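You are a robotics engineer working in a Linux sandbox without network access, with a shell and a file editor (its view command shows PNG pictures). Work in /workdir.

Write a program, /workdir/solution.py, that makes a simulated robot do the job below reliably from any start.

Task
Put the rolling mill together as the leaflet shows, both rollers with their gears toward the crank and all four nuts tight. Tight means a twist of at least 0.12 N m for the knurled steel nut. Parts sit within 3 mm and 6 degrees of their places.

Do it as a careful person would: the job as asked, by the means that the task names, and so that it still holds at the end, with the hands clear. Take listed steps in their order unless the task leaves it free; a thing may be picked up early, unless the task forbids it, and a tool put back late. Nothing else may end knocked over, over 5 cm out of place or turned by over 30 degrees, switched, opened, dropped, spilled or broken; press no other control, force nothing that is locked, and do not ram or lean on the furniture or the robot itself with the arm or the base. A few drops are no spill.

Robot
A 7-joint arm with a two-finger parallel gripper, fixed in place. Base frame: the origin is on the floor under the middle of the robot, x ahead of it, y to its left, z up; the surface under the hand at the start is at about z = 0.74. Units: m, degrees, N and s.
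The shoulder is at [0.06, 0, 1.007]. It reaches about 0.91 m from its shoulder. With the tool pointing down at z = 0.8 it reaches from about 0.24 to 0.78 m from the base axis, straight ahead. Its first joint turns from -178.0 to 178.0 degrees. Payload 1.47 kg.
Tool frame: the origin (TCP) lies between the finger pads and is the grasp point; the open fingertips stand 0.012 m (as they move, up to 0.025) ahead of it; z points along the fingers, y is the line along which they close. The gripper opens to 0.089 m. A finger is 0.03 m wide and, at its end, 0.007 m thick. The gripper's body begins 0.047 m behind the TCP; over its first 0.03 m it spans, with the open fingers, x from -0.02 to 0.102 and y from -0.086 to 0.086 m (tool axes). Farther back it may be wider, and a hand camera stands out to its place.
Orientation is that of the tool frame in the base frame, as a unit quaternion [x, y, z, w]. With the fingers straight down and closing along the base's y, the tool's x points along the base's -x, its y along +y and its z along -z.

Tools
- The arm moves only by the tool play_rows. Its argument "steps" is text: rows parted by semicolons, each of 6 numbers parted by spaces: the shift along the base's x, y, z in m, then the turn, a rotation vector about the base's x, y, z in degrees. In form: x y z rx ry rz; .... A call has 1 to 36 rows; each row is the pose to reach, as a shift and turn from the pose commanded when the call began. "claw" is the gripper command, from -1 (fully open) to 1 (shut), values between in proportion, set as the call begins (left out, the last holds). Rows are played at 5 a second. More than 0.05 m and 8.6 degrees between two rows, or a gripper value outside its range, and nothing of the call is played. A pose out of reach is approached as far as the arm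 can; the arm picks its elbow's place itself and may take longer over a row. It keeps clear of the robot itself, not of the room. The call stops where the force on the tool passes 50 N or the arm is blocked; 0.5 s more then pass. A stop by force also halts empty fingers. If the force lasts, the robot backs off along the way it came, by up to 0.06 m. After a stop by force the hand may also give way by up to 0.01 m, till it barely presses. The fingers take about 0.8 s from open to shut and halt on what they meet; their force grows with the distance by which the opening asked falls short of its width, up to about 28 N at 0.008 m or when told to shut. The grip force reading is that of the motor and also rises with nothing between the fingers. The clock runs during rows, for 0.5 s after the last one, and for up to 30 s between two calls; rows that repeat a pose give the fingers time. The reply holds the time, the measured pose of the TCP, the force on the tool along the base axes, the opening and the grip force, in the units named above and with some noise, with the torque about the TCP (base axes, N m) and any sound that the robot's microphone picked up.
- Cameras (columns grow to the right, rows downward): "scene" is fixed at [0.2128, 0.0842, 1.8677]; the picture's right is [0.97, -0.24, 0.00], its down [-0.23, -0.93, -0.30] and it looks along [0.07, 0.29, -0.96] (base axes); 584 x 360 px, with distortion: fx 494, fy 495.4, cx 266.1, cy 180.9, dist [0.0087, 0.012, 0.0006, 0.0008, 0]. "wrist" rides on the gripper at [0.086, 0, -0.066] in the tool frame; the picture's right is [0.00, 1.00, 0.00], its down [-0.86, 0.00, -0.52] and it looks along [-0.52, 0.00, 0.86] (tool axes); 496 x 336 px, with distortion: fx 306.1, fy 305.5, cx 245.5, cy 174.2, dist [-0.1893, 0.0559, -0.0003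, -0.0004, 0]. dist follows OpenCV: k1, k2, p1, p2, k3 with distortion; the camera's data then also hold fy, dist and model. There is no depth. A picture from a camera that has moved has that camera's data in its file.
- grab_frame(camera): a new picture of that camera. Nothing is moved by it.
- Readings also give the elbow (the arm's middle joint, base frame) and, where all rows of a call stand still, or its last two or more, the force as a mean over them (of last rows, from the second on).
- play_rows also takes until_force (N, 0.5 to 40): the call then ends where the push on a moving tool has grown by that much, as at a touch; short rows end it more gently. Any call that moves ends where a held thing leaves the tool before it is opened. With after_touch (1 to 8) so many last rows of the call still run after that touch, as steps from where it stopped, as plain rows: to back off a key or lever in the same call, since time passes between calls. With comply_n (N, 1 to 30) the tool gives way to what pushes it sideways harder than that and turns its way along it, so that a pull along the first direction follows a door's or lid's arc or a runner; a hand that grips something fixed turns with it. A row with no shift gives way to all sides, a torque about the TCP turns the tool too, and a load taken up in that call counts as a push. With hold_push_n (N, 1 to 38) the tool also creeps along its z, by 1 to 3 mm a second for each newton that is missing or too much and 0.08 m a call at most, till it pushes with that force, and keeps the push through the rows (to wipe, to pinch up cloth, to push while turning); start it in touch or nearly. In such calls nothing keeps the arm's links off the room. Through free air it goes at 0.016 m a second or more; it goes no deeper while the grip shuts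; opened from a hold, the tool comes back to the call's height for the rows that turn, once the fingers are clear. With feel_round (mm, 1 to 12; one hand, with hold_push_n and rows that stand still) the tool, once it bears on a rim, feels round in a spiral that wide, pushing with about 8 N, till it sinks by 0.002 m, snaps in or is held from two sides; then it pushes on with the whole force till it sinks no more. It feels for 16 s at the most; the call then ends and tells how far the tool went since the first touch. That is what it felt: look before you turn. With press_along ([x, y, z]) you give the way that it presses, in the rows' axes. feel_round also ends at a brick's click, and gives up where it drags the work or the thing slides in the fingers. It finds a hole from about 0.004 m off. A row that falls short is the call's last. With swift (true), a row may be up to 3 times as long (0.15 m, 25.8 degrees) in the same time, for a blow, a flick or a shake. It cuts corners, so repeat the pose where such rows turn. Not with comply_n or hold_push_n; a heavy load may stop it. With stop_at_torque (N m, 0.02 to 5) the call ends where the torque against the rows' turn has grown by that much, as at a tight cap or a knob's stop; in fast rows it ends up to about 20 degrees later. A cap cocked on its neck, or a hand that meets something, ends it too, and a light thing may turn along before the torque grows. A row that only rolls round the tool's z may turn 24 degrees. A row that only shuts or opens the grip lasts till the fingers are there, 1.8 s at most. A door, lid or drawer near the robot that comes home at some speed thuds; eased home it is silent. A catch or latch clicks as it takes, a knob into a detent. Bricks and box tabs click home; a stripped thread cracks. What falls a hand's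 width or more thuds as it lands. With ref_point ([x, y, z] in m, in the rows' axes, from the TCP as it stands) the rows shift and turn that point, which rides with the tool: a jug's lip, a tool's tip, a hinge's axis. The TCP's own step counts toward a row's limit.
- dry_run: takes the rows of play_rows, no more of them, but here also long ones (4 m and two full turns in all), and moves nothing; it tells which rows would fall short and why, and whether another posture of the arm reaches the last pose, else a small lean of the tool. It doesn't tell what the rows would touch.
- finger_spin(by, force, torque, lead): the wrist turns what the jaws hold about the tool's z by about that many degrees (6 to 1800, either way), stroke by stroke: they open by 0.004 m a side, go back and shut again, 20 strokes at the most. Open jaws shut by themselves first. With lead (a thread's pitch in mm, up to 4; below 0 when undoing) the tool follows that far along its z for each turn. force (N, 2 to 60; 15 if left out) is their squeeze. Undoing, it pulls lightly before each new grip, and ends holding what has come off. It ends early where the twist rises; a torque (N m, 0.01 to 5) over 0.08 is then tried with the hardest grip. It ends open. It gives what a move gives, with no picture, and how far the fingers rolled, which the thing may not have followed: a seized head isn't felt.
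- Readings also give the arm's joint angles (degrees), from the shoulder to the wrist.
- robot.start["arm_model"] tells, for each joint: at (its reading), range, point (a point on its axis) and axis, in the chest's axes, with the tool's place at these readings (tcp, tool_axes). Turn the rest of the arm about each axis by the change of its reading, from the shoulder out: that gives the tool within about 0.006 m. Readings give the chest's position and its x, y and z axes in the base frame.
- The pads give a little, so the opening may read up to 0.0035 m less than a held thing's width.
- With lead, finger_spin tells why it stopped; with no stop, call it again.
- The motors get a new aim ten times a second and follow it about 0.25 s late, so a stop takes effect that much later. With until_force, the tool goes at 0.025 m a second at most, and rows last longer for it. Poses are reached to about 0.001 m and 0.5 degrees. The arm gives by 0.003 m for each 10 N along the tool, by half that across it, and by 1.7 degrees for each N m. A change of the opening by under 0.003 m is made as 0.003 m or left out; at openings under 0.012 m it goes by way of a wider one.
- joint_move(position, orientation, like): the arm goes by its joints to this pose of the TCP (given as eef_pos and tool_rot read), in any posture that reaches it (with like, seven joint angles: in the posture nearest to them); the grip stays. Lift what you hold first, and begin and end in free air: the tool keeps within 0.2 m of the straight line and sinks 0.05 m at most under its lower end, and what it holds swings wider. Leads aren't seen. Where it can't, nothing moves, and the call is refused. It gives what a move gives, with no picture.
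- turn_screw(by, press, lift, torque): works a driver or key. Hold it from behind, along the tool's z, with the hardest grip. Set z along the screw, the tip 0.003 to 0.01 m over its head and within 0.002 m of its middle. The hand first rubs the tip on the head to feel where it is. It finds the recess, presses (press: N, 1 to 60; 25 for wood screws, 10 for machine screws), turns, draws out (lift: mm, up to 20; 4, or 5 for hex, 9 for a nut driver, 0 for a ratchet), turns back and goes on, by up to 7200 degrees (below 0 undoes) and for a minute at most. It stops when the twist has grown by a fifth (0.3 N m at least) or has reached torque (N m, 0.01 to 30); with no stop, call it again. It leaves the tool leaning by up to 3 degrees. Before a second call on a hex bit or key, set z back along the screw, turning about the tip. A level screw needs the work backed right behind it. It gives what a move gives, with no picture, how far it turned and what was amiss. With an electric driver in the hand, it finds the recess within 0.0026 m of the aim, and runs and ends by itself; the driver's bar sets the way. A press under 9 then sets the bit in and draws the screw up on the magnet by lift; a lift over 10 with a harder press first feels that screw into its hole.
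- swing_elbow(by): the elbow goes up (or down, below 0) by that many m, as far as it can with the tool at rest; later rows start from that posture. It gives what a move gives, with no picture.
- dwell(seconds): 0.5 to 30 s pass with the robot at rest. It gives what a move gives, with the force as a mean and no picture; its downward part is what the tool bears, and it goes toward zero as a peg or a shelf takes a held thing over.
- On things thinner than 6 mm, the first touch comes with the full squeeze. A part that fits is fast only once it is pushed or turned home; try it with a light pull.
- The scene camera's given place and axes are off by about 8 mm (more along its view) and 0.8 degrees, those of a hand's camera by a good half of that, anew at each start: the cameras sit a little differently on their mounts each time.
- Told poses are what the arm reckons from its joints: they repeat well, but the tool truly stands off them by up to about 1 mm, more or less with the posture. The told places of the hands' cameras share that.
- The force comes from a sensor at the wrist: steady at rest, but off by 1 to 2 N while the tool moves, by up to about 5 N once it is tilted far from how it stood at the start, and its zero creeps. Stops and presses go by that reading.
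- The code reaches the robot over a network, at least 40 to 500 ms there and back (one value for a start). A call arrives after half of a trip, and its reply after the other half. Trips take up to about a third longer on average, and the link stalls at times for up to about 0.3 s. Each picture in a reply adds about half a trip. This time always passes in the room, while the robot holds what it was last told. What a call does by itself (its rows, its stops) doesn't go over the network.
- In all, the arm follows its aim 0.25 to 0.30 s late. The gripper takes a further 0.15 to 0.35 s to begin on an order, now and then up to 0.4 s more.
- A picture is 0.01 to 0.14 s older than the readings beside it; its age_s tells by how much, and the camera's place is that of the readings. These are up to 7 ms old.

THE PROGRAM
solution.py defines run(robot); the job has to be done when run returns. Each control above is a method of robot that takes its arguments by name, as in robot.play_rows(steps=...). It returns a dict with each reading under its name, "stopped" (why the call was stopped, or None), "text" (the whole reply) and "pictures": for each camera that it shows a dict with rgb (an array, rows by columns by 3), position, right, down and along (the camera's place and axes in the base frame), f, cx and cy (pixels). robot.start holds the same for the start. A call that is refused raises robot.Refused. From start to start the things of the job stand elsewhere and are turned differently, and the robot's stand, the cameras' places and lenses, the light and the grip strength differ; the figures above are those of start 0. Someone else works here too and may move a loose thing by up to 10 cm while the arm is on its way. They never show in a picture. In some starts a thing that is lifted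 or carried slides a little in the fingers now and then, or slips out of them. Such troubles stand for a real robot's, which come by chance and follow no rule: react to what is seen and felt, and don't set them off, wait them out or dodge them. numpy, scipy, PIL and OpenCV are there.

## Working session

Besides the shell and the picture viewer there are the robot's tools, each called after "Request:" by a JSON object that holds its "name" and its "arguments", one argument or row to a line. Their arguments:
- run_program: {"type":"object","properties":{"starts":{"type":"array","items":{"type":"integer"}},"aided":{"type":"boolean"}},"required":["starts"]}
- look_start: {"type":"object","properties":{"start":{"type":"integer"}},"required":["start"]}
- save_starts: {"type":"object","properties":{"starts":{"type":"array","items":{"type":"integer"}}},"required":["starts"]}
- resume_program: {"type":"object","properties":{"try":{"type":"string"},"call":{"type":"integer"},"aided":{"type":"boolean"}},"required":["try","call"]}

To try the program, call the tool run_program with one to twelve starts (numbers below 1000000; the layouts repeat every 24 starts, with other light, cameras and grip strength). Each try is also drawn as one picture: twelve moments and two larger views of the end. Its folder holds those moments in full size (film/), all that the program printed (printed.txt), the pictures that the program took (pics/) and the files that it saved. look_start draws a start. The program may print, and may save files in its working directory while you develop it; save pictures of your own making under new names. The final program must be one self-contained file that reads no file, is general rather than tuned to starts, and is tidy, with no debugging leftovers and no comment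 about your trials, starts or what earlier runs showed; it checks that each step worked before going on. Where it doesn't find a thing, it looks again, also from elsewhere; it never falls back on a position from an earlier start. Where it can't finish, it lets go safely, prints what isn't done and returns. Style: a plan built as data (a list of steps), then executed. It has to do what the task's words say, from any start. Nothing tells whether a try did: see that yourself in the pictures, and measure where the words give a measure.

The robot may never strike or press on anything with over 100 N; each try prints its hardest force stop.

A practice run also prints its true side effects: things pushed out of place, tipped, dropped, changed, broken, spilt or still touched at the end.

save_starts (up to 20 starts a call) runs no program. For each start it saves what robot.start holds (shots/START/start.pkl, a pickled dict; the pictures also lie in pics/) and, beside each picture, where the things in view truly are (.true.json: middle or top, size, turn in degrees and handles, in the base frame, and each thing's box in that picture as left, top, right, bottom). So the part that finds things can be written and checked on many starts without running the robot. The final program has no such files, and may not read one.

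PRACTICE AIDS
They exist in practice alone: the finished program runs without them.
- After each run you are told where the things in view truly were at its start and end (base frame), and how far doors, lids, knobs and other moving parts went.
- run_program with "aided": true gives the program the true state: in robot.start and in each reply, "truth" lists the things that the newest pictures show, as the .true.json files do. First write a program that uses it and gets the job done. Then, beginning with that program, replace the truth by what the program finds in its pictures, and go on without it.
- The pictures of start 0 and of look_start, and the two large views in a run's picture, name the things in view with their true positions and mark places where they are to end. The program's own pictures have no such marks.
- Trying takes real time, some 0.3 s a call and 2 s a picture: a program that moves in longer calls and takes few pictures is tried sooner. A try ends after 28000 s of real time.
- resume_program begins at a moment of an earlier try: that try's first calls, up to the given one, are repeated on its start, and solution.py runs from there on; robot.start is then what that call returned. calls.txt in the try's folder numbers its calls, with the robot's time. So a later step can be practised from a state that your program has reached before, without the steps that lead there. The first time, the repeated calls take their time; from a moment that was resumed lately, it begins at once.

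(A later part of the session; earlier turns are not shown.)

```bash
cd /workdir && cat src/s5_arm.py src/s6_grasp.py
```

```text
# ----------------------------------------------------------------------------- the arm

class Setback(Exception):
    """Something didn't work; it may be tried again."""


class Linkage:
    """The arm's kinematics, with its third joint kept at zero."""

    def __init__(self, start):
        model = start['arm_model']
        chest = pose_of(1000 * np.array(start['chest position']), np.array(start['chest axes']).T)
        self.told = np.array(model['at'])
        self.limits = np.array(model['range']) + (7, -7)
        self.limits[3], self.limits[5, 0] = (40, 160), 12
        self.points = carry(chest, 1000 * np.array(model['point']))
        self.axes = np.array(model['axis']) @ chest[:3, :3].T
        self.axes /= norm(self.axes, axis=1, keepdims=True)
        self.tool = chest @ pose_from(model['tcp'], model['tool_axes'])
        self.shoulder = self.points[1]

    def forward(self, angles):
        """The tool's pose, and a point and the axis of each joint."""
        pose, points, axes = np.eye(4), [], []
        for point, axis, angle in zip(self.points, self.axes, angles - self.told):
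            points.append(carry(pose, point))
            axes.append(pose[:3, :3] @ axis)
            step = turn(axis, angle)
            step[:3, 3] = point - step[:3, :3] @ point
            pose = pose @ step
        return pose @ self.tool, np.array(points), np.array(axes)

    def solve(self, target):
        """Joint angles that reach the pose with room to spare, or None."""
        wrist = carry(target, -250 * Z) - self.shoulder
        if norm(wrist) > 730:
            return None
        angles = np.array([heading(wrist), 20, 0, 90, 0, 70, 0])
        angles[6] = heading(self.forward(angles)[0][:3, :3].T @ target[:3, 0])
        for _ in range(25):
            pose, points, axes = self.forward(angles)
            error = np.r_[target[:3, 3] - pose[:3, 3], 5 * rotation_vector(target @ inv(pose))]
            if norm(error) < 0.2:
                angles = (angles + 180) % 360 - 180
                return angles if ((angles > self.limits[:, 0]) & (angles < self.limits[:, 1])).all() else None
            slopes = np.r_[np.radians(np.cross(axes, pose[:3, 3] - points)).T, 5 * axes.T] * (np.arange(7) != 2)
            change = slopes.T @ np.linalg.solve(slopes @ slopes.T + 0.02 * np.eye(6), error)
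            angles = angles + change * min(1, 25 / abs(change).max())
        return None


class Arm:
    """Moves the tool and the jaws, and takes the wrist camera's pictures.

    `pose` is where the tool is; `aim`, from which rows count, is where it was told to be.
    """

    def __init__(self, robot):
        self.robot = robot
        self.linkage = Linkage(robot.start)
        self.read(robot.start)
        self.mount = inv(self.pose) @ camera_pose(robot.start['pictures']['wrist'])
        self.mounts, self.correction, self.wood = [], np.eye(4), None

    def read(self, reply):
        self.reply = reply
        axes = Rotation.from_quat(reply['tool_rot']).as_matrix()
        self.pose = self.aim = pose_of(1000 * np.array(reply['eef_pos']), axes)
        self.angles = np.array(reply['joint angles'])
        self.width = 1000 * reply['width']
        self.force = np.array(reply.get('mean force', reply['wrist_force']))

    def play(self, poses, **options):
        """Plays one row for each pose. Tells whether all were played."""
        start = self.aim
        rows = [np.r_[(pose - start)[:3, 3] / 1000, rotation_vector(pose @ inv(start))] for pose in poses]
        self.read(self.robot.play_rows(steps=';'.join(' '.join(f'{x:.5f}' for x in row) for row in rows), **options))
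        if "on the row's line" in (self.reply['stopped'] or ''):
            line = between([start] + poses, 0.1)
            self.aim = min(line, key=lambda pose: norm((pose - self.pose)[:3, 3]))
        elif not self.reply['stopped'] and 'out of reach' not in self.reply['text']:
            self.aim = poses[-1]
            return True
        return False

    def follow(self, path, step, **options):
        """Goes through the poses, `step` mm to a row at most. Tells whether it got to the last."""
        poses = between([self.aim, *path], step)
        return all(self.play(poses[k:k + 35] + poses[k:k + 35][-1:], **options) for k in range(0, len(poses), 35))

    def go(self, *path, step=20):
        if not self.follow(path, step) and (self.reply['stopped'] or norm((self.pose - path[-1])[:3, 3]) > 3):
            raise Setback('the arm was stopped: ' + (self.reply['stopped'] or 'out of reach'))

    def touches(self, pose, force, step):
        """Moves toward a pose till the push has grown by that force. Tells whether it did."""
        return not self.follow([pose], step, until_force=force)

    def swing(self, pose, angles):
        """Goes to a pose by the joints, in the posture nearest to those angles; by rows if that is refused."""
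        try:
            self.read(self.robot.joint_move(position=(pose[:3, 3] / 1000).tolist(), like=angles.tolist(),
                                            orientation=Rotation.from_matrix(pose[:3, :3]).as_quat().tolist()))
        except self.robot.Refused:
            log('  REFUSED swing', self.angles, angles, quiet=True)  #DEV
            self.go(*(self.linkage.forward(way)[0] for way in waypoints([self.angles, angles], 8)[:-1]), pose)
        if self.reply['stopped']:
            raise Setback('the arm was stopped: ' + self.reply['stopped'])
        self.aim = pose

    def set_jaws(self, opening):
        self.play([self.aim], claw=1 - opening / 44.5)

    def look(self):
        """The wrist camera's view, once the arm has come to rest."""
        self.robot.dwell(seconds=0.8)
        picture = self.robot.grab_frame(camera='wrist')['pictures']['wrist']
        view = View(picture, self.correction, self.wood)
        self.mounts.append(inv(self.pose) @ view.told)
        mounts = np.array(self.mounts)
        axes = Rotation.from_matrix(mounts[:, :3, :3]).mean().as_matrix()
        self.mount = pose_of(np.median(mounts[:, :3, 3], axis=0), axes)
        self.pose = view.told @ inv(self.mount)
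        view.hand = jaws(round(self.width)), self.pose
        view.raw = picture  #DEV
        return view


# ---------------------------------------------------------------------- choosing a grasp

SAFE_HEIGHT = 168


@dataclass(eq=False)
class Grasp:
    """The tool's pose in a part's frame, and the jaws' width when shut and when open."""
    tool: np.ndarray
    width: float
    opening: float
    cost: float
    rough: bool

    @property
    def hand(self):
        return WRIST + jaws(self.opening)


@dataclass(eq=False)
class Stance:
    """Where the tool takes or leaves a part; it comes down from `hover` by way of `via`, and goes back so."""
    part: np.ndarray
    tool: np.ndarray
    via: np.ndarray
    hover: np.ndarray
    cost: float


class Space:
    """The surfaces of things, to keep clear of. With slack, they count as that much farther off."""

    def __init__(self, things, slack=0):
        self.slack = slack
        points = np.vstack([carry(pose, solid.cloud) for shape, pose in things for solid in shape])
        self.tree = cKDTree(points, leafsize=32, balanced_tree=False, compact_nodes=False)

    def clearance(self, shape, pose, enough=5):
        """How much room a shape has, counted up to what is enough."""
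        least, back = enough, inv(pose)
        middles = carry(pose, np.array([solid.frame[:3, 3] for solid in shape]))
        for solid, middle in zip(shape, middles):
            near = self.tree.query_ball_point(middle, solid.radius + least, return_sorted=False)
            if near:
                least = min(least, solid.distance(carry(back, self.tree.data[near])).min() + self.slack)
            if least < 0:
                break
        return least


@functools.cache
def surface_of(kind):
    return Space([(kind.shape, np.eye(4))])


def grasps_at(kind, grip, angle, aside, deep, askew=(0, 0, 0)):
    """The sound grasps, wide and narrow, from that side of a grip, that far off its middle and that deep."""
    tip, rough = fingertip(grip.width), grip.rough or any(askew)
    tool = grip.frame @ turn(Y, angle) @ turn(np.array(askew, float), 1) @ shift(aside, 0, deep - tip)
    held = carry(inv(tool), grip.points)[:, ::2] - (0, tip)
    held = held[(abs(held[:, 0]) < 14.5) & (held[:, 1] < -0.5) & (held[:, 1] > -32)]
    if len(held) == 0 or norm(np.ptp(held, axis=0)) < 4.5 or held[:, 1].min() > -4:
        return []
    lever = norm(carry(inv(tool), kind.middle)[::2] - (0, tip) - held.mean(0))
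    cost = 12 / norm(np.ptp(held, axis=0)) + 8 / -held[:, 1].min() + (lever / 18) ** 2 + abs(aside) / 25
    cost += 1.5 * (grip is not kind.grips[0]) + 1.5 * (grip.width > 60) + 4 * rough
    openings = min(grip.width + max(8, 0.3 * grip.width), 88), grip.width + 4.5
    return [Grasp(tool, grip.width, opening, cost + 2 * rank, rough) for rank, opening in enumerate(openings)
            if surface_of(kind).clearance(WRIST + jaws(opening), tool @ shift(0, 0, tip - fingertip(opening))) > 1]


@functools.cache
def grasps_of(kind):
    """An even spread of the ways to hold a kind of part."""
    asides, depths = (0, -5, 5, -11, 11, -17, 17, -25, 25), (-8, -3, 0, 2, 4, 6, 9, 12)
    ways = itertools.product(kind.grips, range(0, 360, 15), asides, depths)
    return [grasp for way in ways for grasp in grasps_at(kind, *way)]


def odd_grasps(kind, chance):
    """Rough grasps drawn by chance from between those of the even spread, for a part in a tight corner."""
    ways = chance.uniform((0, -25, -8, -8, 0, -8), (360, 25, 12, 8, 0, 8), (8000, 6))
    return [grasp for way in ways for grasp in grasps_at(kind, chance.choice(kind.grips), *way[:3], way[3:])]


@functools.cache
def hand_corners(width, opening):
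    points = hull_of(jaws(width) + jaws(opening) + WRIST, np.eye(4))
    return points[ConvexHull(points).vertices]


class Site:
    """A place where a part is taken from or put; it tells how the arm can hold the part there.

    Its role is 'source', 'stop' (on the table, on the way), 'seat' (on the mill) or 'stuck' (above its seat).
    Poses of the tool near the shunned ones cost more.
    """

    def __init__(self, role, kind, pose, space, level, linkage, shunned):
        self.role, self.kind, self.space = role, kind, space
        self.level, self.linkage, self.shunned = level, linkage, shunned
        self.poses = np.array([pose @ turn(Z, angle) for angle in range(0, 360, kind.symmetry)])
        self.guesses, self.stance = functools.cache(self.guesses), functools.cache(self.stance)

    def guesses(self, grasp):
        """A least cost for each of the part's like poses, from the tool's lean and heading alone."""
        tools = self.poses @ grasp.tool
        lean = np.degrees(np.arccos(np.clip(-tools[:, 2, 2], -1, 1)))
        outward = (tools[:, :2, 3] - self.linkage.shoulder[:2]) / norm(tools[0, :2, 3] - self.linkage.shoulder[:2])
        lowest = (tools[:, 2, :3] @ hand_corners(grasp.width, grasp.opening).T).min(1) + tools[:, 2, 3]
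        costs = (lean / 35) ** 2 + 8 * tools[:, 2, 1] ** 2 + 0.3 * (1 - (tools[:, :2, 0] * outward).sum(1))
        costs += 1.5 * (self.role == 'stop' and abs(self.poses[0, 2, 2] - self.kind.rests[0][2, 2]) > 0.1)
        allowed = (lean < 92) & (lowest > self.level + 1.4) & (not (grasp.rough and self.role == 'seat'))
        return np.where(allowed, costs, np.inf)

    def stance(self, grasp):
        """The best stance for a grasp, or None."""
        best, guesses = None, self.guesses(grasp)
        for k in np.argsort(guesses):
            if guesses[k] >= (best.cost - 0.1 if best else np.inf):
                break
            stance = self.try_stance(grasp, self.poses[k], guesses[k])
            if stance and (not best or stance.cost < best.cost):
                best = stance
        return best

    def try_stance(self, grasp, part, cost):
        """The stance for one of the part's like poses, if the hand has room there and a way out; or None."""
        for drop in range(0, 28, 3) if self.role == 'seat' and self.kind.slides else (0,):
            tool = shift(0, 0, drop) @ part @ grasp.tool
            room = self.space.clearance(grasp.hand, tool)
            if room > (1.5 if self.role == 'seat' else 0.8):
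                break
        else:
            return None
        angles = self.posture(tool)
        if angles is None:
            return None
        cost += drop / 12 + max(abs(angles[6]) - 140, 0) / 30 + max(30 - angles[5], 0) / 20
        cost += 2 * sum(norm((tool - other)[:3, 3]) < 25 and norm(rotation_vector(tool @ inv(other))) < 10
                        for other in self.shunned)
        lowest = min(hull_of(grasp.hand, tool)[:, 2].min(), hull_of(self.kind.shape, part)[:, 2].min() + drop)
        for rank, (via, hover) in enumerate(self.ways_out(tool, self.level + SAFE_HEIGHT - lowest)):
            if self.posture(via @ tool) is not None and self.posture(hover @ tool) is not None:
                least = self.room_along(grasp, part, tool, between([np.eye(4), via], 8) + between([via, hover], 15))
                if least > 0.8:
                    cost += 3 * max(1 - min(room, least) / 4, 0) + min(rank, 1)
                    return Stance(part, tool, via @ tool, hover @ tool, cost)
        return None

    def ways_out(self, tool, rise):
        """Pairs of shifts for the tool, first to a point on the way and then to its hover; the plainest first."""
        ways, pulls = [min(60, rise) * Z], [0]
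        if self.role == 'source':
            ways += [-length * tool[:3, 2] + 5 * Z for length in (55, 110)]
            ways += [length * np.cross(tool[:3, 1], Z) + 8 * Z for length in (-30, 30, -60, 60)]
            ways += [length * tool[:3, 1] + 28 * Z for length in (-40, 40)]
            pulls += [0.07 * (self.linkage.shoulder - tool[:3, 3])[:2]]
        return [(shift(way), shift(way[:2] + pull, rise)) for pull in pulls for way in ways]

    def posture(self, tool):
        """Joint angles for a pose, or None where there are none or the forearm would come too near to something."""
        angles = self.linkage.solve(tool)
        if angles is None:
            return None
        joints = self.linkage.forward(angles)[1]
        forearm = np.linspace(joints[3], joints[5], 8)
        room = min(*self.space.tree.query(forearm, distance_upper_bound=76)[0], forearm[-1, 2] - self.level)
        return angles if room > 75 else None

    def room_along(self, grasp, part, tool, steps):
        """The least room that the hand has on its way out; none if the part itself would catch."""
        least = np.inf
        snug = min(self.space.clearance(self.kind.shape, shift(0, 0, 8) @ part) - 0.5, 1)
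        for step in steps:
            least = min(least, self.space.clearance(grasp.hand, step @ tool))
            withdrawn = grasp.tool @ inv(tool) @ step @ tool
            if least < 0.8 or surface_of(self.kind).clearance(jaws(grasp.opening), withdrawn, 1) < 0.5:
                return 0
            if self.role == 'source' and self.space.clearance(self.kind.shape, step @ part, 2) < snug:
                return 0
        return least


def transfer(source, target, grasps, limit):
    """The cheapest of the grasps, under a limit, that suits both sites: (cost, grasp), or None."""
    bounds = [grasp.cost + source.guesses(grasp).min() + target.guesses(grasp).min() for grasp in grasps]
    best = None
    for k in np.argsort(bounds):
        if bounds[k] >= limit - 0.3:
            break
        if source.stance(grasps[k]) and target.stance(grasps[k]):
            cost = grasps[k].cost + source.stance(grasps[k]).cost + target.stance(grasps[k]).cost
            if cost < limit:
                best, limit = (cost, grasps[k]), cost
    return best


def cheapest(source, targets, grasps, limit):
    """Of targets given with their onward costs, the best to go to: (whole cost, target, grasp), or None."""
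    moves = [(onward + found[0], target, found[1]) for onward, target in targets
             if (found := transfer(source, target, grasps, limit))]
    return min(moves, key=lambda move: move[0], default=None)
```

```bash
cd /workdir && cat src/s8_fitter.py
```

```text
# ------------------------------------------------------------------------ fitting parts

FAIR_COST = 12.5
SEARCH = np.vstack([circle(0, 1), circle(0.4, 5), circle(0.8, 8), circle(1.3, 10), circle(1.9, 12)])
WIGGLES = [0] * 6 + [0.35, -0.35, 0] * 10


@dataclass(eq=False)
class Move:
    """One carry of a part, from where it lies to its seat or to a stop on the table."""
    part: Part
    source: Site
    target: Site
    grasp: Grasp


class Planner(Scout):
    """Chooses which part to move, where to and how to hold it."""

    def __init__(self, robot):
        super().__init__(robot)
        self.chance, self.shunned = np.random.default_rng(0), []

    def site(self, role, kind, pose, space):
        return Site(role, kind, pose, space, self.bench.level, self.arm.linkage, self.shunned)

    def candidates(self, kind):
        """The loose parts of a kind, each freshly seen; sweeps the bench again when they run out."""
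        bench, tried = self.bench, []
        for offset in (None, (0, 0), (-100, 60)):
            if offset:
                self.look_over(kind, offset)
            for _ in range(8):
                parts = [part for part in bench.loose
                         if part.kind is kind and all(norm(part.middle - point) > 6 for point in tried)]
                if not parts:
                    break
                point = min(parts, key=lambda part: norm(part.middle - bench.mill[:3, 3]) - 300 * part.score).middle
                tried.append(point)
                if view := self.look_down(point, 290):
                    bench.update(view)
                if view and kind in bench.upset:
                    yield from filter(None, [bench.examine(kind, point, [view, *self.look_round(point)])])
                else:
                    yield from [part for part in bench.loose if part.kind is kind and norm(part.middle - point) < 6]

    def free_spot(self, space):
        """The place on the table that best combines room round it with easy reach."""
        grid = [(x, y, 0) for x in range(-330, 451, 15) for y in range(-185, 101, 15)]
        spots = carry(self.bench.mill, np.array(grid))
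        room = space.tree.query(spots)[0]
        reach = norm((spots - self.arm.linkage.shoulder)[:, :2], axis=1)
        return spots[(np.minimum(room, 100) - abs(reach - 470) / 5).argmax()]

    def stops(self, kind, space):
        """Sites for each way in which a part can rest on a free spot."""
        spot, sites = self.free_spot(space), []
        for rest in self.bench.rests(kind) + kind.tipped * (kind in self.bench.upset):
            part = self.bench.lay(kind, rest, spot)
            sites += [self.site('stop', kind, part.turned(yaw), space) for yaw in range(0, part.period, 45)]
        return sites

    def move_toward(self, part, place):
        """The move that brings a part to its place, or to a stop on the way there; or None."""
        space, grasps = self.space(but=part), grasps_of(part.kind)
        source = self.site('source', part.kind, part.pose, space)
        frontier = [(0, self.site('seat', part.kind, place, space))]
        stops, targets = self.stops(part.kind, space), []
        for _ in range(3):
            if found := cheapest(source, frontier, grasps, FAIR_COST):
                return Move(part, source, *found[1:])
            targets += frontier
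            onward = {stop: cheapest(stop, frontier, grasps, FAIR_COST) for stop in stops}
            frontier = [(found[0], stop) for stop, found in onward.items() if found]
            stops = [stop for stop in stops if not onward[stop]]
        found = cheapest(source, targets + frontier, grasps, 3 * FAIR_COST)
        return found and Move(part, source, *found[1:])

    def move_aside(self, part, odd=False, slack=0, role='source'):
        """The move that brings a part to a free spot, with an odd grasp if need be; or None."""
        space = self.space(part, slack)
        if norm(self.free_spot(space) - part.middle) < 40:
            return None
        grasps = grasps_of(part.kind) + (odd_grasps(part.kind, self.chance) if odd else [])
        source = self.site(role, part.kind, part.pose, space)
        found = cheapest(source, [(0, stop) for stop in self.stops(part.kind, space)], grasps, 4 * FAIR_COST)
        return found and Move(part, source, *found[1:])

    def moves(self, part, place):
        """Moves that help to get a part to its place, or None for each that fails; the plainest first."""
        if part.askew:
            yield self.move_aside(part)
        yield self.move_toward(part, place)
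        for _ in range(3):
            yield self.move_aside(part, odd=True)
        for other in sorted(self.bench.loose, key=lambda other: norm(other.middle - part.middle)):
            if 0 < norm(other.middle - part.middle) < 130:
                yield self.move_aside(other)
        for slack in (1.5, 3):
            yield self.move_aside(part, odd=True, slack=slack)


class Fitter(Planner):
    """Takes parts from the table and fits them. Its load is a part with its pose in the tool's frame.

    It is `in_doubt` while a part may have been left on the mill without having been seen in its place.
    """

    def __init__(self, robot):
        super().__init__(robot)
        self.handled, self.grasp, self.held_width, self.gripped = None, None, 0, None
        self.centres, self.way_out, self.in_doubt = [], [], False

    def approach(self, part, stance, grasp):
        """Brings the open jaws round a part, with a last look at it on the way down."""
        arm, bench, kind = self.arm, self.bench, part.kind
        self.shunned.append(stance.tool)
        self.travel(stance.hover, grasp.opening)
        self.way_out = [stance.via, stance.hover]
        if arm.touches(stance.via, 10, 5):
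            raise Setback(f'something is in the way to the {kind.name}')
        view, tool = arm.look(), stance.tool
        masked = covered(view, bench.things(but=part))
        if agreement(view, kind.patches, part.pose, masked)[1] > 0.6:
            seen = bench.settle(view, part, masked, play=12)
            log(' low look', seen.middle - part.middle, 'score %.2f' % seen.score, quiet=True)  #DEV
            picture(view, 'low', [seen.thing])  #DEV
            if seen.score < 0.3 or norm(seen.middle - part.middle) > 6:
                raise Setback(f'the {kind.name} is not where it was')
            tool = seen.pose @ inv(part.pose) @ tool
        self.way_out.insert(0, between([tool, stance.via], 14)[0])
        if arm.touches(self.way_out[0], 8, 5) or arm.touches(tool, 5, 2.5) and norm((arm.pose - tool)[:3, 3]) > 2:
            raise Setback(f'something is in the way of the {kind.name}')

    def take(self, move):
        """Grips the part for a move, measures how it sits in the jaws and lifts it."""
        arm, part, grasp, stance = self.arm, move.part, move.grasp, move.source.stance(move.grasp)
        kind = self.handled = part.kind
        log(kind.name, 'at', carry(inv(self.bench.mill), part.middle).round(), 'tilt %.0f' % angle_between(part.pose[:3, 2], Z), 'direct' if move.target.role == 'seat' else 'RELOCATE(%.0f)' % angle_between(move.target.poses[0, :3, 2], Z), 'w%d/%d' % (grasp.width, grasp.opening), 'lean %.0f/%.0f' % tuple(angle_between(-site.stance(grasp).tool[:3, 2], Z) for site in (move.source, move.target)), quiet=True)  #DEV
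        self.approach(part, stance, grasp)
        arm.set_jaws(0)
        arm.play([arm.aim])
        if not -4.5 - 9 * grasp.rough < arm.width - grasp.width < 1.5 + 6 * grasp.rough:
            arm.set_jaws(grasp.opening)
            raise Setback(f'the jaws did not get the {kind.name}')
        view = arm.look()
        self.load, self.grasp, self.held_width = self.as_gripped(view, kind, grasp, stance), grasp, arm.width
        log(' gripped w %.1f' % arm.width, 'F', arm.force, 'in hand', show(self.load.pose @ grasp.tool)[:3], quiet=True)  #DEV
        picture(view, 'grip', [(kind.shape, arm.pose @ self.load.pose)])  #DEV
        self.gripped = self.seen_in_hand(view)
        self.bench.loose = [other for other in self.bench.loose if other is not part]
        arm.go(shift(0, 0, 4) @ arm.aim, self.way_out[0], step=4)
        dev_chaos(self)  #DEV
        self.rise()

    def as_gripped(self, view, kind, grasp, stance):
        """The part that the jaws have just shut on, with its pose in the tool's frame.

        A bar shows best where the middle of the jaws lies; that is kept for the parts that follow.
        """
        tool = self.arm.pose
        pose = tool @ shift(0, np.median(self.centres or 0), 0) @ inv(grasp.tool)
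        pose[2, 3] = stance.part[2, 3]
        if not grasp.rough:
            across_bar, axes = kind in BARS and grasp.width < 30, turn(Z, heading(tool[:3, 1]))
            freedoms = 'xy' if across_bar else 'y'
            pose, _ = fit([view], kind.shape, pose, freedoms, (6, 4, 3, 2, 1.5), axes, kind.colour)
            if across_bar:
                self.centres.append((inv(tool) @ pose @ grasp.tool)[1, 3])
        return Part(kind, inv(tool) @ pose)

    def rise(self):
        """Takes the tool back up by the way that it came down."""
        path = [pose for pose in self.way_out if pose[2, 3] > self.arm.aim[2, 3] + 1]
        if path:
            self.arm.go(*path)
        self.way_out = []

    def seen_in_hand(self, view):
        """The load as a view shows it, with its pose in the tool's frame."""
        kind, tool = self.load.kind, self.arm.pose
        sight = carry(tool, self.load.middle) - view.pose[:3, 3]
        axes = pose_of(axes=Rotation.align_vectors([tool[:3, 1], sight], [Y, Z], [np.inf, 1])[0].as_matrix())
        pose, _ = fit([view], kind.shape, tool @ self.load.pose, 'xb', (8, 6, 4, 3, 2, 1.5), axes)
        return Part(kind, inv(tool) @ pose)

    def holds(self):
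        return self.arm.width > self.held_width - 5 - 8 * self.grasp.rough

    def check_hold(self, view=None):
        """Makes sure that the load is in the jaws and, given a view, that it has not slid far."""
        if not self.holds():
            raise Setback(f'the {self.load.kind.name} slipped out of the jaws')
        if view:
            seen = self.seen_in_hand(view)
            log(' over: w %.1f' % self.arm.width, 'slid', seen.middle - self.gripped.middle, 'turn %.1f' % show(seen.pose @ inv(self.gripped.pose))[4], quiet=True)  #DEV
            if norm(hull_of(*seen.thing) - hull_of(*self.gripped.thing), axis=1).max() > 9:
                raise Setback(f'the {self.load.kind.name} slid in the jaws')

    def lower(self, place, entry):
        """Lets the load down to a place, over a guide that it meets `entry` mm higher, feeling its way.

        Where it catches, it is tried a little aside: the way that the guide pushes it, or else all round.
        """
        arm, name, near = self.arm, self.load.kind.name, min(7, entry / 2)
        centre, offset, wiggle, lowest = 0 * Z, 0 * Z, 0, np.inf

        def tool_at(height):
            axes = (turn(Z, wiggle) @ place)[:3, :3]
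            return pose_of(place[:3, 3] + offset + height * Z, axes) @ inv(self.load.pose)

        if arm.touches(tool_at(entry + 2.5), 8, 5):
            raise Setback(f'something is in the way of the {name}')
        unloaded, height = arm.force, entry + 2.5
        for _ in range(3 * len(SEARCH)):
            if 8 < height < entry - 16:
                depth, force, step = 4, 8, 4
            else:
                depth, force, step = max(entry - 23, -2) if height > 8 else -2, 5, 1.5
            touched = arm.touches(tool_at(depth), force, step)
            self.check_hold()
            height, push = (arm.pose - tool_at(0))[2, 3], (arm.force - unloaded) * (1, 1, 0)
            log('  lower', 'touch' if touched else 'free', 'h %.1f' % height, 'entry %.0f' % entry, 'F', arm.force - unloaded, 'aim', offset[:2], 'off', (arm.pose - tool_at(0))[:2, 3] + offset[:2], quiet=True)  #DEV
            if height < 1.5:
                return
            if touched or height > depth + 3:
                if height < lowest - 3:
                    tries, centre, lowest = zip(SEARCH if height > near else SEARCH[:6], WIGGLES), offset, height
                aside, wiggle = next(tries, (None, 0))
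                if aside is None:
                    break
                if norm(push) > 1.5:
                    centre, aside = np.clip(offset + push * min(0.45, 1.2 / norm(push)), -3, 3), aside / 4
                offset, height = centre + aside, height + 2
                arm.go(tool_at(height))
        if height > near:
            raise Setback(f'the {name} does not go down to its seat')

    def centre_roller(self):
        """Brings the held roller midway between the bearings, which it feels with the ends of its barrel."""
        arm, axis = self.arm, self.bench.mill[:3, 0]
        start, ends = shift(0, 0, 1.5 + (arm.pose - arm.aim)[2, 3].clip(0)) @ arm.aim, []
        for side in (1, -1):
            arm.go(start, step=2)
            arm.touches(shift(5.5 * side * axis) @ start, 4, 0.5)
            ends.append((arm.pose - start)[:3, 3] @ axis)
        log('  roller ends', np.array(ends), quiet=True)  #DEV
        middle = shift(np.mean(ends) * axis) @ start
        arm.go(middle, step=2)
        arm.touches(shift(0, 0, -3) @ middle, 5, 1)

    def let_go(self):
        """Opens the jaws and takes the hand up, slowly at first."""
        self.arm.set_jaws(self.grasp.opening)
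        self.load = None
        self.arm.go(shift(0, 0, 15) @ self.arm.aim, step=5)
        self.rise()

    def set_down(self, stance):
        """Lowers the load till it meets the table, and leaves it there."""
        kind = self.load.kind
        self.travel(stance.hover)
        self.way_out = [stance.hover]
        self.arm.touches(shift(0, 0, 20) @ stance.tool, 8, 5)
        self.arm.touches(shift(0, 0, -1) @ stance.tool, 4, 2.5)
        log('  set down h %.1f' % (self.arm.pose - stance.tool)[2, 3], quiet=True)  #DEV
        self.let_go()
        self.bench.loose.append(Part(kind, stance.part))

    def put_on(self, stance, entry):
        """Lowers the load onto the mill, aimed by a last look at both, and leaves it there."""
        arm, bench, kind = self.arm, self.bench, self.load.kind
        drop = (stance.tool @ inv(self.grasp.tool) - stance.part)[2, 3]
        self.shunned.append(stance.tool)
        self.travel(stance.hover)
        view = arm.look()
        self.check_hold(view)
        others = [(kind.shape, arm.pose @ self.load.pose)] + [part.thing for part in bench.fitted]
        mill, share = fit([view], MILL, bench.mill, 'xy', (3, 2, 1.5), others=others)
        log(' mill seen', (mill - bench.mill)[:2, 3], 'share %.2f' % share, quiet=True)  #DEV
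        picture(view, 'over', [(kind.shape, arm.pose @ self.load.pose), (MILL, bench.mill)])  #DEV
        place = shift((mill - bench.mill)[:2, 3].clip(-1.5, 1.5) * ramp(share, 0.4, 0.7), drop) @ stance.part
        seat = place @ inv(self.load.pose)
        self.way_out = [shift(0, 0, (stance.hover - seat)[2, 3]) @ seat]
        arm.go(shift(0, 0, min(entry - drop + 20, (stance.hover - seat)[2, 3])) @ seat)
        self.in_doubt = True
        self.lower(place, entry - drop)
        if kind is ROLLER:
            self.centre_roller()
        self.let_go()

    def fetch(self, part):
        """Takes a loose part of the same kind so that it can go to that part's place; gives the stance there."""
        for _ in range(7):
            moves = (move for found in self.candidates(part.kind) for move in self.moves(found, part.pose))
            move = next(filter(None, moves), None)
            if move is None:
                break
            self.take(move)
            if move.target.role == 'seat':
                return move.target.stance(move.grasp)
            self.set_down(move.target.stance(move.grasp))
        raise Setback(f'there is no {part.kind.name} that the hand can bring to its place')

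    def seated(self, part, entry):
        """Whether the part is to be seen at its place on the mill. One that is stuck above it is taken off again."""
        height = self.bench.height_of(part, entry, self.look_round(part.middle))
        if height:
            move = self.move_aside(Part(part.kind, shift(0, 0, height) @ part.pose), role='stuck')
            if move is None:
                raise Setback(f'the {part.kind.name} is stuck above its place')
            self.take(move)
            self.set_down(move.target.stance(move.grasp))
        self.in_doubt = False
        return height == 0

    def fit_part(self, kind, place, entry):
        """Brings a part to its place on the mill; it meets its guide with its origin at the height `entry`."""
        part, entry, self.handled = Part(kind, self.bench.mill @ place), entry - place[2, 3], kind
        if not (self.in_doubt and self.seated(part, entry)):
            self.put_on(self.fetch(part), entry)
            if not self.seated(part, entry):
                raise Setback(f'the {kind.name} did not end in its place')
        self.bench.fitted.append(part)

    def feel_nut(self, tool):
        """The tool's pose right over a nut, found by how the closing jaws are pushed; None if there is no nut."""
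        arm = self.arm
        for roll in (90, 0):
            for _ in range(3):
                arm.go(tool @ turn(Z, roll))
                unloaded, axis = arm.force, arm.aim[:3, 1]
                before = arm.pose  #DEV
                arm.set_jaws(12)
                arm.play([arm.aim] * 3)
                push, width = (arm.force - unloaded) @ axis, arm.width
                log('  feel nut', roll, 'push %.1f' % push, 'moved %.2f' % ((arm.pose - before)[:3, 3] @ axis), 'off %.2f' % ((arm.pose - arm.aim)[:3, 3] @ axis), 'w %.1f' % width, quiet=True)  #DEV
                arm.set_jaws(32)
                if width < 17:
                    return None
                tool = shift(0.2 * push * axis) @ tool
                if abs(push) < 2:
                    break
        return tool

    def screw_on(self, place):
        """Sets a nut on its post, unless it is there already, and spins it down till the twist rises."""
        arm, bench = self.arm, self.bench
        if norm((inv(bench.mill) @ bench.fitted[-1].pose - place)[:2, 3]) > 1:
            self.fit_part(NUT, place, POST_TOP)
        nut = bench.fitted[-1]
        outward = heading(nut.middle - arm.linkage.shoulder)
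        tool = shift(carry(nut.pose, (NUT_LENGTH - 12 + fingertip(21)) * Z)) @ turn(Z, outward) @ turn(X, 180)
        self.way_out = [shift(0, 0, 40) @ tool]
        self.travel(self.way_out[0], 32)
        arm.go(shift(0, 0, 16) @ tool)
        tool = None if arm.touches(tool, 5, 2) else self.feel_nut(tool)
        if tool is None:
            bench.fitted.pop()
            self.in_doubt = True
            raise Setback('the jaws do not get the nut on its post')
        arm.go(tool)
        for _ in range(10):
            arm.read(self.robot.finger_spin(by=1800, force=15, torque=NUT_TWIST, lead=NUT_PITCH))
            log('  spin', arm.reply['fingers rolled'], 'dz %.1f' % (arm.pose - tool)[2, 3], 'w %.1f' % arm.width, arm.reply['text'].split('\n')[-1], quiet=True)  #DEV
            if arm.reply['stopped']:
                break
        tight = 'rose to the torque' in arm.reply['text']
        nut.pose[2, 3] = bench.level + BRIDGE_TOP + 3 * (not tight)
        arm.set_jaws(32)
        arm.go(shift(0, 0, 15) @ arm.aim, step=5)
        self.rise()
        if not tight or bench.height_of(nut, 8, self.look_round(nut.middle)) != 0:
            raise Setback('the nut is not tight on the bridge')

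    def recover(self):
        """Gets the hand back up, sets down what it still holds, and looks for what it lost."""
        arm, bench = self.arm, self.bench
        arm.play([arm.aim] * 3)
        if bench is None:
            return
        bench.upset.add(self.handled)
        if self.load: picture(arm.look(), 'trouble', [(self.load.kind.shape, arm.pose @ self.load.pose)])  #DEV
        self.way_out = self.way_out or [shift(0, 0, SAFE_HEIGHT - self.room(self.space(), arm.pose)[1]) @ arm.aim]
        self.rise()
        if self.load and not self.holds():
            self.load = None
            self.look_over(self.handled)
        elif self.load:
            stances = list(filter(None, (stop.stance(self.grasp) for stop in self.stops(self.load.kind, self.space()))))
            if not stances:
                raise Setback(f'there is no room to set the {self.load.kind.name} down')
            self.set_down(min(stances, key=lambda stance: stance.cost))

    def give_up(self):
        """Leaves what the hand holds on a free spot or, failing that, on whatever is under it."""
        with contextlib.suppress(Setback, self.robot.Refused):
            self.recover()
        if self.load:
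            self.way_out = [shift(0, 0, 30) @ self.arm.aim]
            with contextlib.suppress(Setback, self.robot.Refused):
                self.arm.touches(shift(0, 0, -SAFE_HEIGHT - 100) @ self.arm.aim, 5, 4)
                self.let_go()
```

```bash
cd /workdir && cat src/s9_plan.py src/s7_scout.py src/s2_models.py
```

```text
# ----------------------------------------------------------------------------- the plan

SIDES = (-45, 45)
ATTEMPTS = 8

# Each step is its name, what does it, and the details: for a part, its kind, its place in the
# mill's frame and the height at which it meets its guide.
PLAN = [
    ('find the mill', Fitter.find_mill),
    ('find the parts', Fitter.survey),
    *[('fit a tall bearing', Fitter.fit_part, TALL_BEARING, shift(x, 0, BASE_TOP), POST_TOP) for x in SIDES],
    ('lay in the lower roller', Fitter.fit_part, ROLLER, shift(0, 0, 50) @ LYING, 68),
    *[('fit a spring', Fitter.fit_part, SPRING, shift(x, y, 50), POST_TOP) for x, y in POSTS],
    *[('fit a low bearing', Fitter.fit_part, LOW_BEARING, shift(x, 0, 70), POST_TOP) for x in SIDES],
    ('lay in the upper roller', Fitter.fit_part, ROLLER, shift(0, 0, 86) @ LYING, 104),
    *[('fit a bearing cap', Fitter.fit_part, CAP, shift(x, 0, 86), POST_TOP) for x in SIDES],
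    ('fit the bridge', Fitter.fit_part, BRIDGE, shift(0, 0, 104), POST_TOP),
    *[('screw on a nut', Fitter.screw_on, shift(x, y, 125)) for x, y in POSTS],
    *[('fit a small gear', Fitter.fit_part, SMALL_GEAR, shift(x, 0, BRIDGE_TOP), 142) for x in SIDES],
    ('fit the large gear', Fitter.fit_part, LARGE_GEAR, shift(0, 0, BRIDGE_TOP), 128),
]


def run(robot):
    robot = dev_robot(robot)  #DEV
    fitter = Fitter(robot)
    for number, (name, action, *details) in enumerate(PLAN):
        if dev_step(fitter, number, name):  #DEV
            continue  #DEV
        for attempt in range(ATTEMPTS):
            try:
                if attempt:
                    fitter.recover()
                action(fitter, *details)
                break
            except (Setback, robot.Refused) as setback:
                print(f'Trying to {name}: {setback}.')
                log('  SETBACK', setback, quiet=True)  #DEV
        else:
            fitter.give_up()
            print('Not done:', '; '.join(step[0] for step in PLAN[number:]) + '.')
            return
    print('The rolling mill is together.')


# ------------------------------------------------------------------------ looking round

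MILL_VIEWS = [(135, 260, 0), (90, 200, 0), (90, 260, 31), (30, 260, 0),
              (-30, 260, 0), (-90, 260, 31), (-90, 200, 0), (-135, 260, 0)]
BENCH_VIEWS = [(0, -130), (210, -130), (420, -130), (420, 110), (210, 110),
               (0, 110), (-210, 110), (-420, 110), (-420, -130), (-210, -130)]
TABLE_GUESS = 740


def spot_mill(view):
    """The mill's pose as a single view shows it, or None. Its front is turned more toward the robot than away."""
    masked = view.blind | grown(view.silhouette(*view.hand), 12)
    best = LIKELY, None
    for play, area, middle in blobs(view, 'green', masked)[:5]:
        spot = view.on_level(middle, TABLE_GUESS + BASE_TOP) - BASE_TOP * Z
        poses = [shift(spot) @ turn(Z, heading(spot) - yaw) for yaw in range(6, 180, 6)]
        if norm(spot[:2]) < 1000 and 0.4 < area / max(view.silhouette(MILL_BASE, poses[0]).sum(), 1) < 3:
            best = max(best, match(view, {'green': MILL_BASE}, poses, play, masked), key=lambda pair: pair[0])
    log('spot_mill', best[0])  #DEV
    return best[1]


class Scout:
    """Carries the hand from place to place over the bench, and finds what lies there."""

    def __init__(self, robot):
        self.robot, self.arm = robot, Arm(robot)
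        self.home, self.bench, self.load, self.mill_views = self.arm.angles, None, None, []

    def space(self, but=None, slack=0):
        return Space(self.bench.things(but) + [(TRAY, self.bench.mill)], slack)

    def room(self, space, tool):
        """How far the hand, with its load, would be from the things, and how high over the table."""
        pieces = [(jaws(89) + WRIST, tool)] + ([(self.load.kind.shape, tool @ self.load.pose)] if self.load else [])
        return np.array([min(space.clearance(*piece, 20) for piece in pieces),
                         min(hull_of(*piece)[:, 2].min() for piece in pieces) - self.bench.level])

    def travel(self, goal, opening=None):
        """Swings the tool to a pose by its joints, drawn up as far as the mill and the leaflet need."""
        linkage, space = self.arm.linkage, Space(self.bench.built())
        start, end = self.arm.angles, linkage.solve(goal)
        if end is None:
            raise Setback('a pose is out of reach')
        at_ends = [self.room(space, tool) for tool in (linkage.forward(start)[0], goal)]
        needed = np.min([*at_ends, (20, SAFE_HEIGHT)], axis=0) - 3
        for raised in (0, 3, 6, 10, 15, 22, 30):
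            lift = raised * np.array([0, -1, 0, 0, 0, 1, 0])
            corners = [start, start + lift, end + lift, end]
            if all((self.room(space, linkage.forward(angles)[0]) >= needed).all() for angles in waypoints(corners, 4)):
                if opening and abs(opening - self.arm.width) > 1:
                    self.arm.set_jaws(opening)
                for angles in waypoints(corners, np.array([40] * 6 + [360]))[:-1]:
                    self.arm.swing(linkage.forward(angles)[0], angles)
                self.arm.swing(goal, end)
                log('travel', raised, 'J', self.arm.angles, 'dJ %.0f' % abs(self.arm.angles - end).max(), 'err', show(inv(goal) @ self.arm.pose), quiet=True)  #DEV
                return
        raise Setback('there is no clear way for the hand')

    def look_at(self, point, ways):
        """A view of the point in the first feasible way (heading, distance, tilt of the tool), or None."""
        space = Space(self.bench.built())
        for yaw, distance, tilt in ways:
            axes = turn(Z, yaw) @ turn(Y, -tilt) @ turn(X, 180)
            camera = axes @ self.arm.mount
            tool = shift(point - distance * camera[:3, 2] - camera[:3, 3]) @ axes
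            if self.arm.linkage.solve(tool) is not None and (self.room(space, tool) > (15, SAFE_HEIGHT - 3)).all():
                self.travel(tool, 89)
                return self.arm.look()
        return None

    def look_down(self, point, distance, yaw=None):
        """A view of the point from as straight above as the arm can get."""
        outward = heading(point - self.arm.linkage.shoulder)
        yaws = [outward if yaw is None else yaw, *(outward + aside for aside in (0, 60, -60, 120, -120))]
        return self.look_at(point, [(yaw, distance, tilt) for tilt in (31, 40, 20, 50, 10, 60, 70) for yaw in yaws])

    def look_round(self, point):
        """Slanting views of the point from up to four sides."""
        outward = heading(point - self.arm.linkage.shoulder)
        stands = [(distance, tilt) for tilt in (0, 10) for distance in (220, 250, 290)]
        views = [self.look_at(point, [(outward + yaw, *stand) for stand in stands]) for yaw in (-135, -45, 45, 135)]
        for view in views: view and picture(view, 'round', [(SPRING.shape, shift(point))])  #DEV
        return [view for view in views if view]

    def glimpses(self):
        """Views of both cameras, with the arm where it began and swung to either side."""
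        for swing in (0, -30, 30, -60, 60):
            angles = self.home + swing * np.eye(7)[0]
            self.arm.swing(self.arm.linkage.forward(angles)[0], angles)
            yield self.arm.look()
            yield View(self.robot.grab_frame(camera='scene')['pictures']['scene'])

    def sight_mill(self):
        """A close view of the mill and its pose there: from above or, where its paint glares, from a side."""
        for rough in map(spot_mill, self.glimpses()):
            for aside in () if rough is None else (0, 90, -90):
                self.bench, point = Bench(rough), rough[:3, 3]
                view = self.look_at(point, [(heading(point) + aside, 340, 0)]) if aside else self.look_down(point, 360)
                mill = view and spot_mill(view)
                if mill is not None:
                    return view, mill
        raise Setback('the mill is not to be seen')

    def find_mill(self):
        """Finds the mill, first roughly and then from all round, which also tells how the wrist camera sits."""
        arm = self.arm
        view, mill = self.sight_mill()
        arm.wood = wood_colour(view.rgb)
        self.bench = Bench(fit([view], MILL, mill, 'xyc', (8, 5, 3), colour='green')[0])
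        mill, ahead = self.bench.mill, heading(self.bench.mill[:3, 1])
        views = [self.look_at(carry(mill, np.array([10, 0, 200 - distance / 2])), [(ahead + yaw, distance, tilt)])
                 for yaw, distance, tilt in MILL_VIEWS]
        self.mill_views = views = [view for view in views if view]
        (mill,), _ = calibrate(views, [(MILL_BASE, mill)], (30, 20, 12, 8), 'green')
        (mill,), share = calibrate(views, [(MILL, mill)], (6, 4, 3, 2, 1.5))
        self.bench, arm.correction = Bench(mill), inv(views[0].told) @ views[0].pose
        log('mill', show(mill), 'share %.2f' % share, 'views', len(views), 'mount', show(arm.correction))  #DEV
        if share < 0.4:
            raise Setback('the pictures of the mill do not agree')

    def sweep(self, offset=(0, 0)):
        """Views of the whole bench from above."""
        points = [carry(self.bench.mill, np.r_[np.add(place, offset), 0]) for place in BENCH_VIEWS]
        views = [self.look_down(point, 330, heading(self.bench.mill[:3, 1])) for point in points]
        return [view for view in views if view]

    def look_over(self, kind, offset=(0, 0)):
        """Finds the loose parts afresh and, while one of that kind is missing, examines odd spots of its colour."""
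        bench, views = self.bench, self.sweep(offset)
        for view in views:
            bench.update(view)
        for spot in bench.odd_spots(kind, views)[:6]:
            if bench.lacks(kind) and (view := self.look_down(spot, 290)):
                bench.examine(kind, spot, [view, *self.look_round(spot)])

    def survey(self):
        """Finds the leaflet and the parts, and makes the mill's pose finer with the help of their edges."""
        views = self.sweep()
        for final in (False, True):
            if not self.bench.find_leaflet(views):
                raise Setback('the leaflet is not to be seen')
            for view in views + self.mill_views:
                self.bench.update(view)
            if not final:
                crisp = [part.thing for part in self.bench.loose if part.kind in (*BARS, BRIDGE)]
                poses, _ = calibrate(views + self.mill_views, [(MILL, self.bench.mill)] + crisp, (3, 2, 1.5, 1.5))
                self.bench, self.arm.correction = Bench(poses[0]), inv(views[0].told) @ views[0].pose
        log('mill', show(self.bench.mill), 'views', len(views), 'mount', show(self.arm.correction))  #DEV
        log('parts', [sum(part.kind is kind for part in self.bench.loose) for kind in KINDS])  #DEV


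# ------------------------------------------------------------------ the mill and its parts

POSTS = [(-45, 30), (45, 30), (-45, -30), (45, -30)]
BASE_TOP, BRIDGE_TOP, POST_TOP = 24, 116, 130
NUT_LENGTH, NUT_PITCH, NUT_TWIST = 25.5, 1.25, 0.2

MILL_BASE = [Box((-65.7, 91), (-47.8, 61), (0, BASE_TOP), crisp=0.05),
             Box((0.5, 23.5), (-83.5, 96), (0, 7.7), crisp=0.3),
             Box((63, 90), (26, 59), (BASE_TOP, 66), crisp=0)]
CRANK = [Rod((90, 42, 54), (106, 42, 54), 8, crisp=0), Rod((100, 42, 54), (105, 108, 102), 6, crisp=0),
         Rod((100, 109, 103), (187, 109, 103), 12, crisp=0)]
MILL_STEEL = [*CRANK,
              *(peg(x, y, 3.8, BASE_TOP + 1, 115) for x, y in POSTS),
              *(peg(x, y, 4, 115, POST_TOP - 2, crisp=0) for x, y in POSTS),
              *(hole(x, y, 3.1, POST_TOP - 0.3) for x, y in POSTS),
              *(peg(12, y, 4.5, 8, 10, crisp=0) for y in (-74, 86))]
MILL = MILL_BASE + MILL_STEEL
TRAY = [Box((218, 382), (-40, 100), (0, 7))] + [Box((268, 332), (y - 22, y + 22), (7, 13)) for y in (-7, 67)]
TRAY_LIFT = 7.5
SHEET, SHEET_FOOT, SHEET_LEAN = [Box((-215, 215), (-6, 4), (0, 303))], [Box((-215, 215), (0, 165), (0, 3))], 28
BENCH = Box((-500, 560), (-262, 380), (-50, 200))

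UPRIGHT, LYING, OVER = np.eye(4), turn(Y, 90), turn(Y, 180)


@dataclass(eq=False)
class Grip:
    """The jaws close along `axis` to `width`, on the patch between two corners.

    In a rough grip the part may turn as they close, so it only serves to move the part elsewhere.
    """
    axis: np.ndarray
    width: float
    low: tuple
    high: tuple
    rough: bool = False

    def __post_init__(self):
        patch = Box(*zip(self.low, self.high))
        self.points = patch.skin(1)
        self.frame = pose_of(patch.frame[:3, 3], Rotation.align_vectors([self.axis], [Y])[0].as_matrix())


@dataclass(eq=False)
class Kind:
    """A kind of part. It looks the same after a turn by `symmetry` about its z.

    `patches` holds its solids by colour. The first of its rests is the usual one; it gets into the
    others by a fall. Let go in one of the `tipped` poses, it sinks into the usual rest. A part that
    `slides` may be let go on its posts some way above its seat.
    """
    name: str
    count: int
    patches: dict
    symmetry: int
    grips: list
    rests: list
    slides: bool = False
    tipped: tuple = ()

    def __post_init__(self):
        self.shape = [solid for solids in self.patches.values() for solid in solids]
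        self.colour = next(filter(None, self.patches))
        points = hull_of(self.shape, np.eye(4))
        self.middle = (points.min(0) + points.max(0)) / 2
        self.rests, self.tipped = ([shift(0, 0, -hull_of(self.shape, pose)[:, 2].min()) @ pose for pose in poses]
                                   for poses in (self.rests, self.tipped))


def bar(name, colour, height, groove):
    """A bar with two holes, and a groove across the face that lies at the height `groove`."""
    back = height - groove
    arc = [(y, groove + z * np.sign(back - groove)) for y, z, _ in circle(8, 16)[:9]]
    profile = [(-40, groove), (-40, back), (40, back), (40, groove), *arc, (-40, groove)]
    edges = [((x, *a), (x, *b)) for x in (-10, 10) for a, b in itertools.pairwise(profile)]
    edges += [((-10, *corner), (10, *corner)) for corner in profile[:5] + arc[-1:]]
    shape = [Box((-10, 10), y, (0, height), crisp=0) for y in ((-40, -8), (8, 40))]
    shape += [Box((-10, 10), (-9, 9), sorted((back, arc[4][1])), crisp=0), Lines(edges),
              Lines([((-7, y, back), (7, y, back)) for y in spread(8, 4.5)], crisp=-3)]
    shape += [hole(0, y, 4.3, z) for y in (-30, 30) for z in (0, height)]
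    grips = [Grip(X, 20, (0, -40, 0), (0, 40, height)), Grip(Y, 80, (-10, 0, 0), (10, 0, height))]
    return Kind(name, 2, {colour: shape}, 180, grips, [UPRIGHT, LYING, OVER], slides=True)


def slanting(z, widths):
    """Rough grips on a round part at that height, from nearly across it to nearly along it."""
    return [Grip(carry(turn(X, 15 * k), Y), width, (-3, 0, z), (3, 0, z), rough=True)
            for k, width in enumerate(widths, 1)]


TALL_BEARING = bar('tall bearing', 'bronze', 26, groove=26)
LOW_BEARING = bar('low bearing', 'brass', 16, groove=16)
CAP = bar('bearing cap', 'grey', 18, groove=0)
ROLLER = Kind(
    'roller', count=2, symmetry=15, rests=[LYING],
    patches={None: [peg(0, 0, 17.5, -33, 33, crisp=0.2)],
             'steel': [peg(0, 0, 10, -32, 32, crisp=0), peg(0, 0, 7.8, -60, 58)],
             'grey': [peg(0, 0, 17.8, 58, 70)]},
    grips=[Grip(Y, 35, (0, 0, -25), (0, 0, 33)), Grip(Z, 66, (9, -6, 0), (17, 6, 0))])
SPRING = Kind(
    'spring', count=4, symmetry=15, rests=[UPRIGHT, LYING], slides=True,
    patches={'red': [peg(0, 0, 7.25, 0.7, 19.3), hole(0, 0, 4.85, 19.3, crisp=1), hole(0, 0, 5, 0, crisp=0)]},
    grips=[Grip(Y, 15, (0, 0, 0), (0, 0, 20)), Grip(Z, 20, (-5, -5, 10), (5, 5, 10)),
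           *slanting(10, (19, 23, 24, 24, 23))])
BRIDGE = Kind(
    'bridge', count=1, symmetry=180, rests=[UPRIGHT],
    patches={'green': [Box((-34, 34), (-19, 19), (0, 12)), Box((34, 56), (-40, 40), (0, 12)),
                       Box((-56, -34), (-40, 40), (0, 12)), *(hole(x, y, 4.6, 12) for x, y in POSTS),
                       *(peg(x, 0, 3.75, 12, 24, crisp=0.3) for x in (-45, 0, 45))]},
    grips=[Grip(Y, 38, (-30, 0, 0), (30, 0, 12))])
NUT = Kind(
    'nut', count=4, symmetry=15, rests=[LYING, UPRIGHT, OVER], tipped=(turn(Y, 120),),
    patches={'steel': [peg(0, 0, 7.5, 0, 10.8), peg(0, 0, 10.6, 10.8, NUT_LENGTH)]},
    grips=[Grip(Y, 21, (0, 0, 10.5), (0, 0, NUT_LENGTH)), Grip(Z, NUT_LENGTH, (-5, -5, 12.75), (5, 5, 12.75)),
           *slanting(14, (25, 29, 31, 31, 30))])
SMALL_GEAR = Kind(
    'small gear', count=2, symmetry=15, rests=[UPRIGHT, LYING, turn(Y, 118), OVER],
    patches={'brass': [peg(0, 0, 17.5, 0, 8, crisp=0.5), peg(0, 0, 8.6, 8, 24), hole(0, 0, 4.4, 24)]},
    grips=[Grip(Y, 17.2, (0, 0, 8), (0, 0, 24)), Grip(Y, 35, (0, 0, 0), (0, 0, 8))])
LARGE_GEAR = Kind(
    'large gear', count=1, symmetry=180, rests=[UPRIGHT, turn(X, 113)],
    patches={'brass': [peg(0, 0, 26.8, 0, 8, crisp=0.5)],
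             None: [peg(0, 0, 7.6, 8, 51.5)],
             'grey': [Rod((-33.5, 0, 44.5), (33.5, 0, 44.5), 4.2)]},
    grips=[Grip(Y, 15.2, (0, 0, 9), (0, 0, 51)), Grip(X, 15.2, (0, 0, 9), (0, 0, 39)),
           Grip(X, 67, (0, -4, 40), (0, 4, 49)),
           *(Grip(carry(turn(Z, a), Y), 53, (0, 0, 0), (0, 0, 8)) for a in (-40, -20, 20, 40, 90))])
BARS = [TALL_BEARING, LOW_BEARING, CAP]
KINDS = [ROLLER, BRIDGE, LARGE_GEAR, *BARS, SMALL_GEAR, SPRING, NUT]


def fingertip(width):
    """How far the fingertips stand ahead of the TCP; they swing on links."""
    return np.sqrt(55 ** 2 - (width / 2 - 9) ** 2) - 30


@functools.cache
def jaws(width):
    """The fingers and their links in the tool's frame, at that opening."""
    tip, half, shape = fingertip(width), width / 2, []
    for side in (-1, 1):
        knuckle = (0, side * (47 + 0.35 * width), -43 - 0.32 * width)
        shape += [Box((-15.5, 15.5), sorted((side * half, side * (half + thick))), (-47, tip - behind))
                  for thick, behind in ((8.7, 0), (10.7, 4), (13, 9), (16.5, 15), (21, 27))]
        shape += [Rod(knuckle, (0, side * (half + 11), tip - 45), 9), Rod(knuckle, (0, side * 35, -91), 9)]
    return shape


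WRIST = [Box((-26, 32), (-52, 52), (-80, -46.5)), Box((-31, 35), (-52, 52), (-115, -80)),
         Box((-38, 38), (-49, 49), (-150, -115)), Box((-56, -30), (-24, 24), (-121, -83)),
         Box((74, 108), (-13, 13), (-101, -66)), Rod((36, 0, -123), (84, 0, -93), 7),
         peg(0, 0, 39, -185, -150), Rod((0, -53, -165), (0, 0, -165), 11), peg(0, 0, 56, -295, -185)]
```

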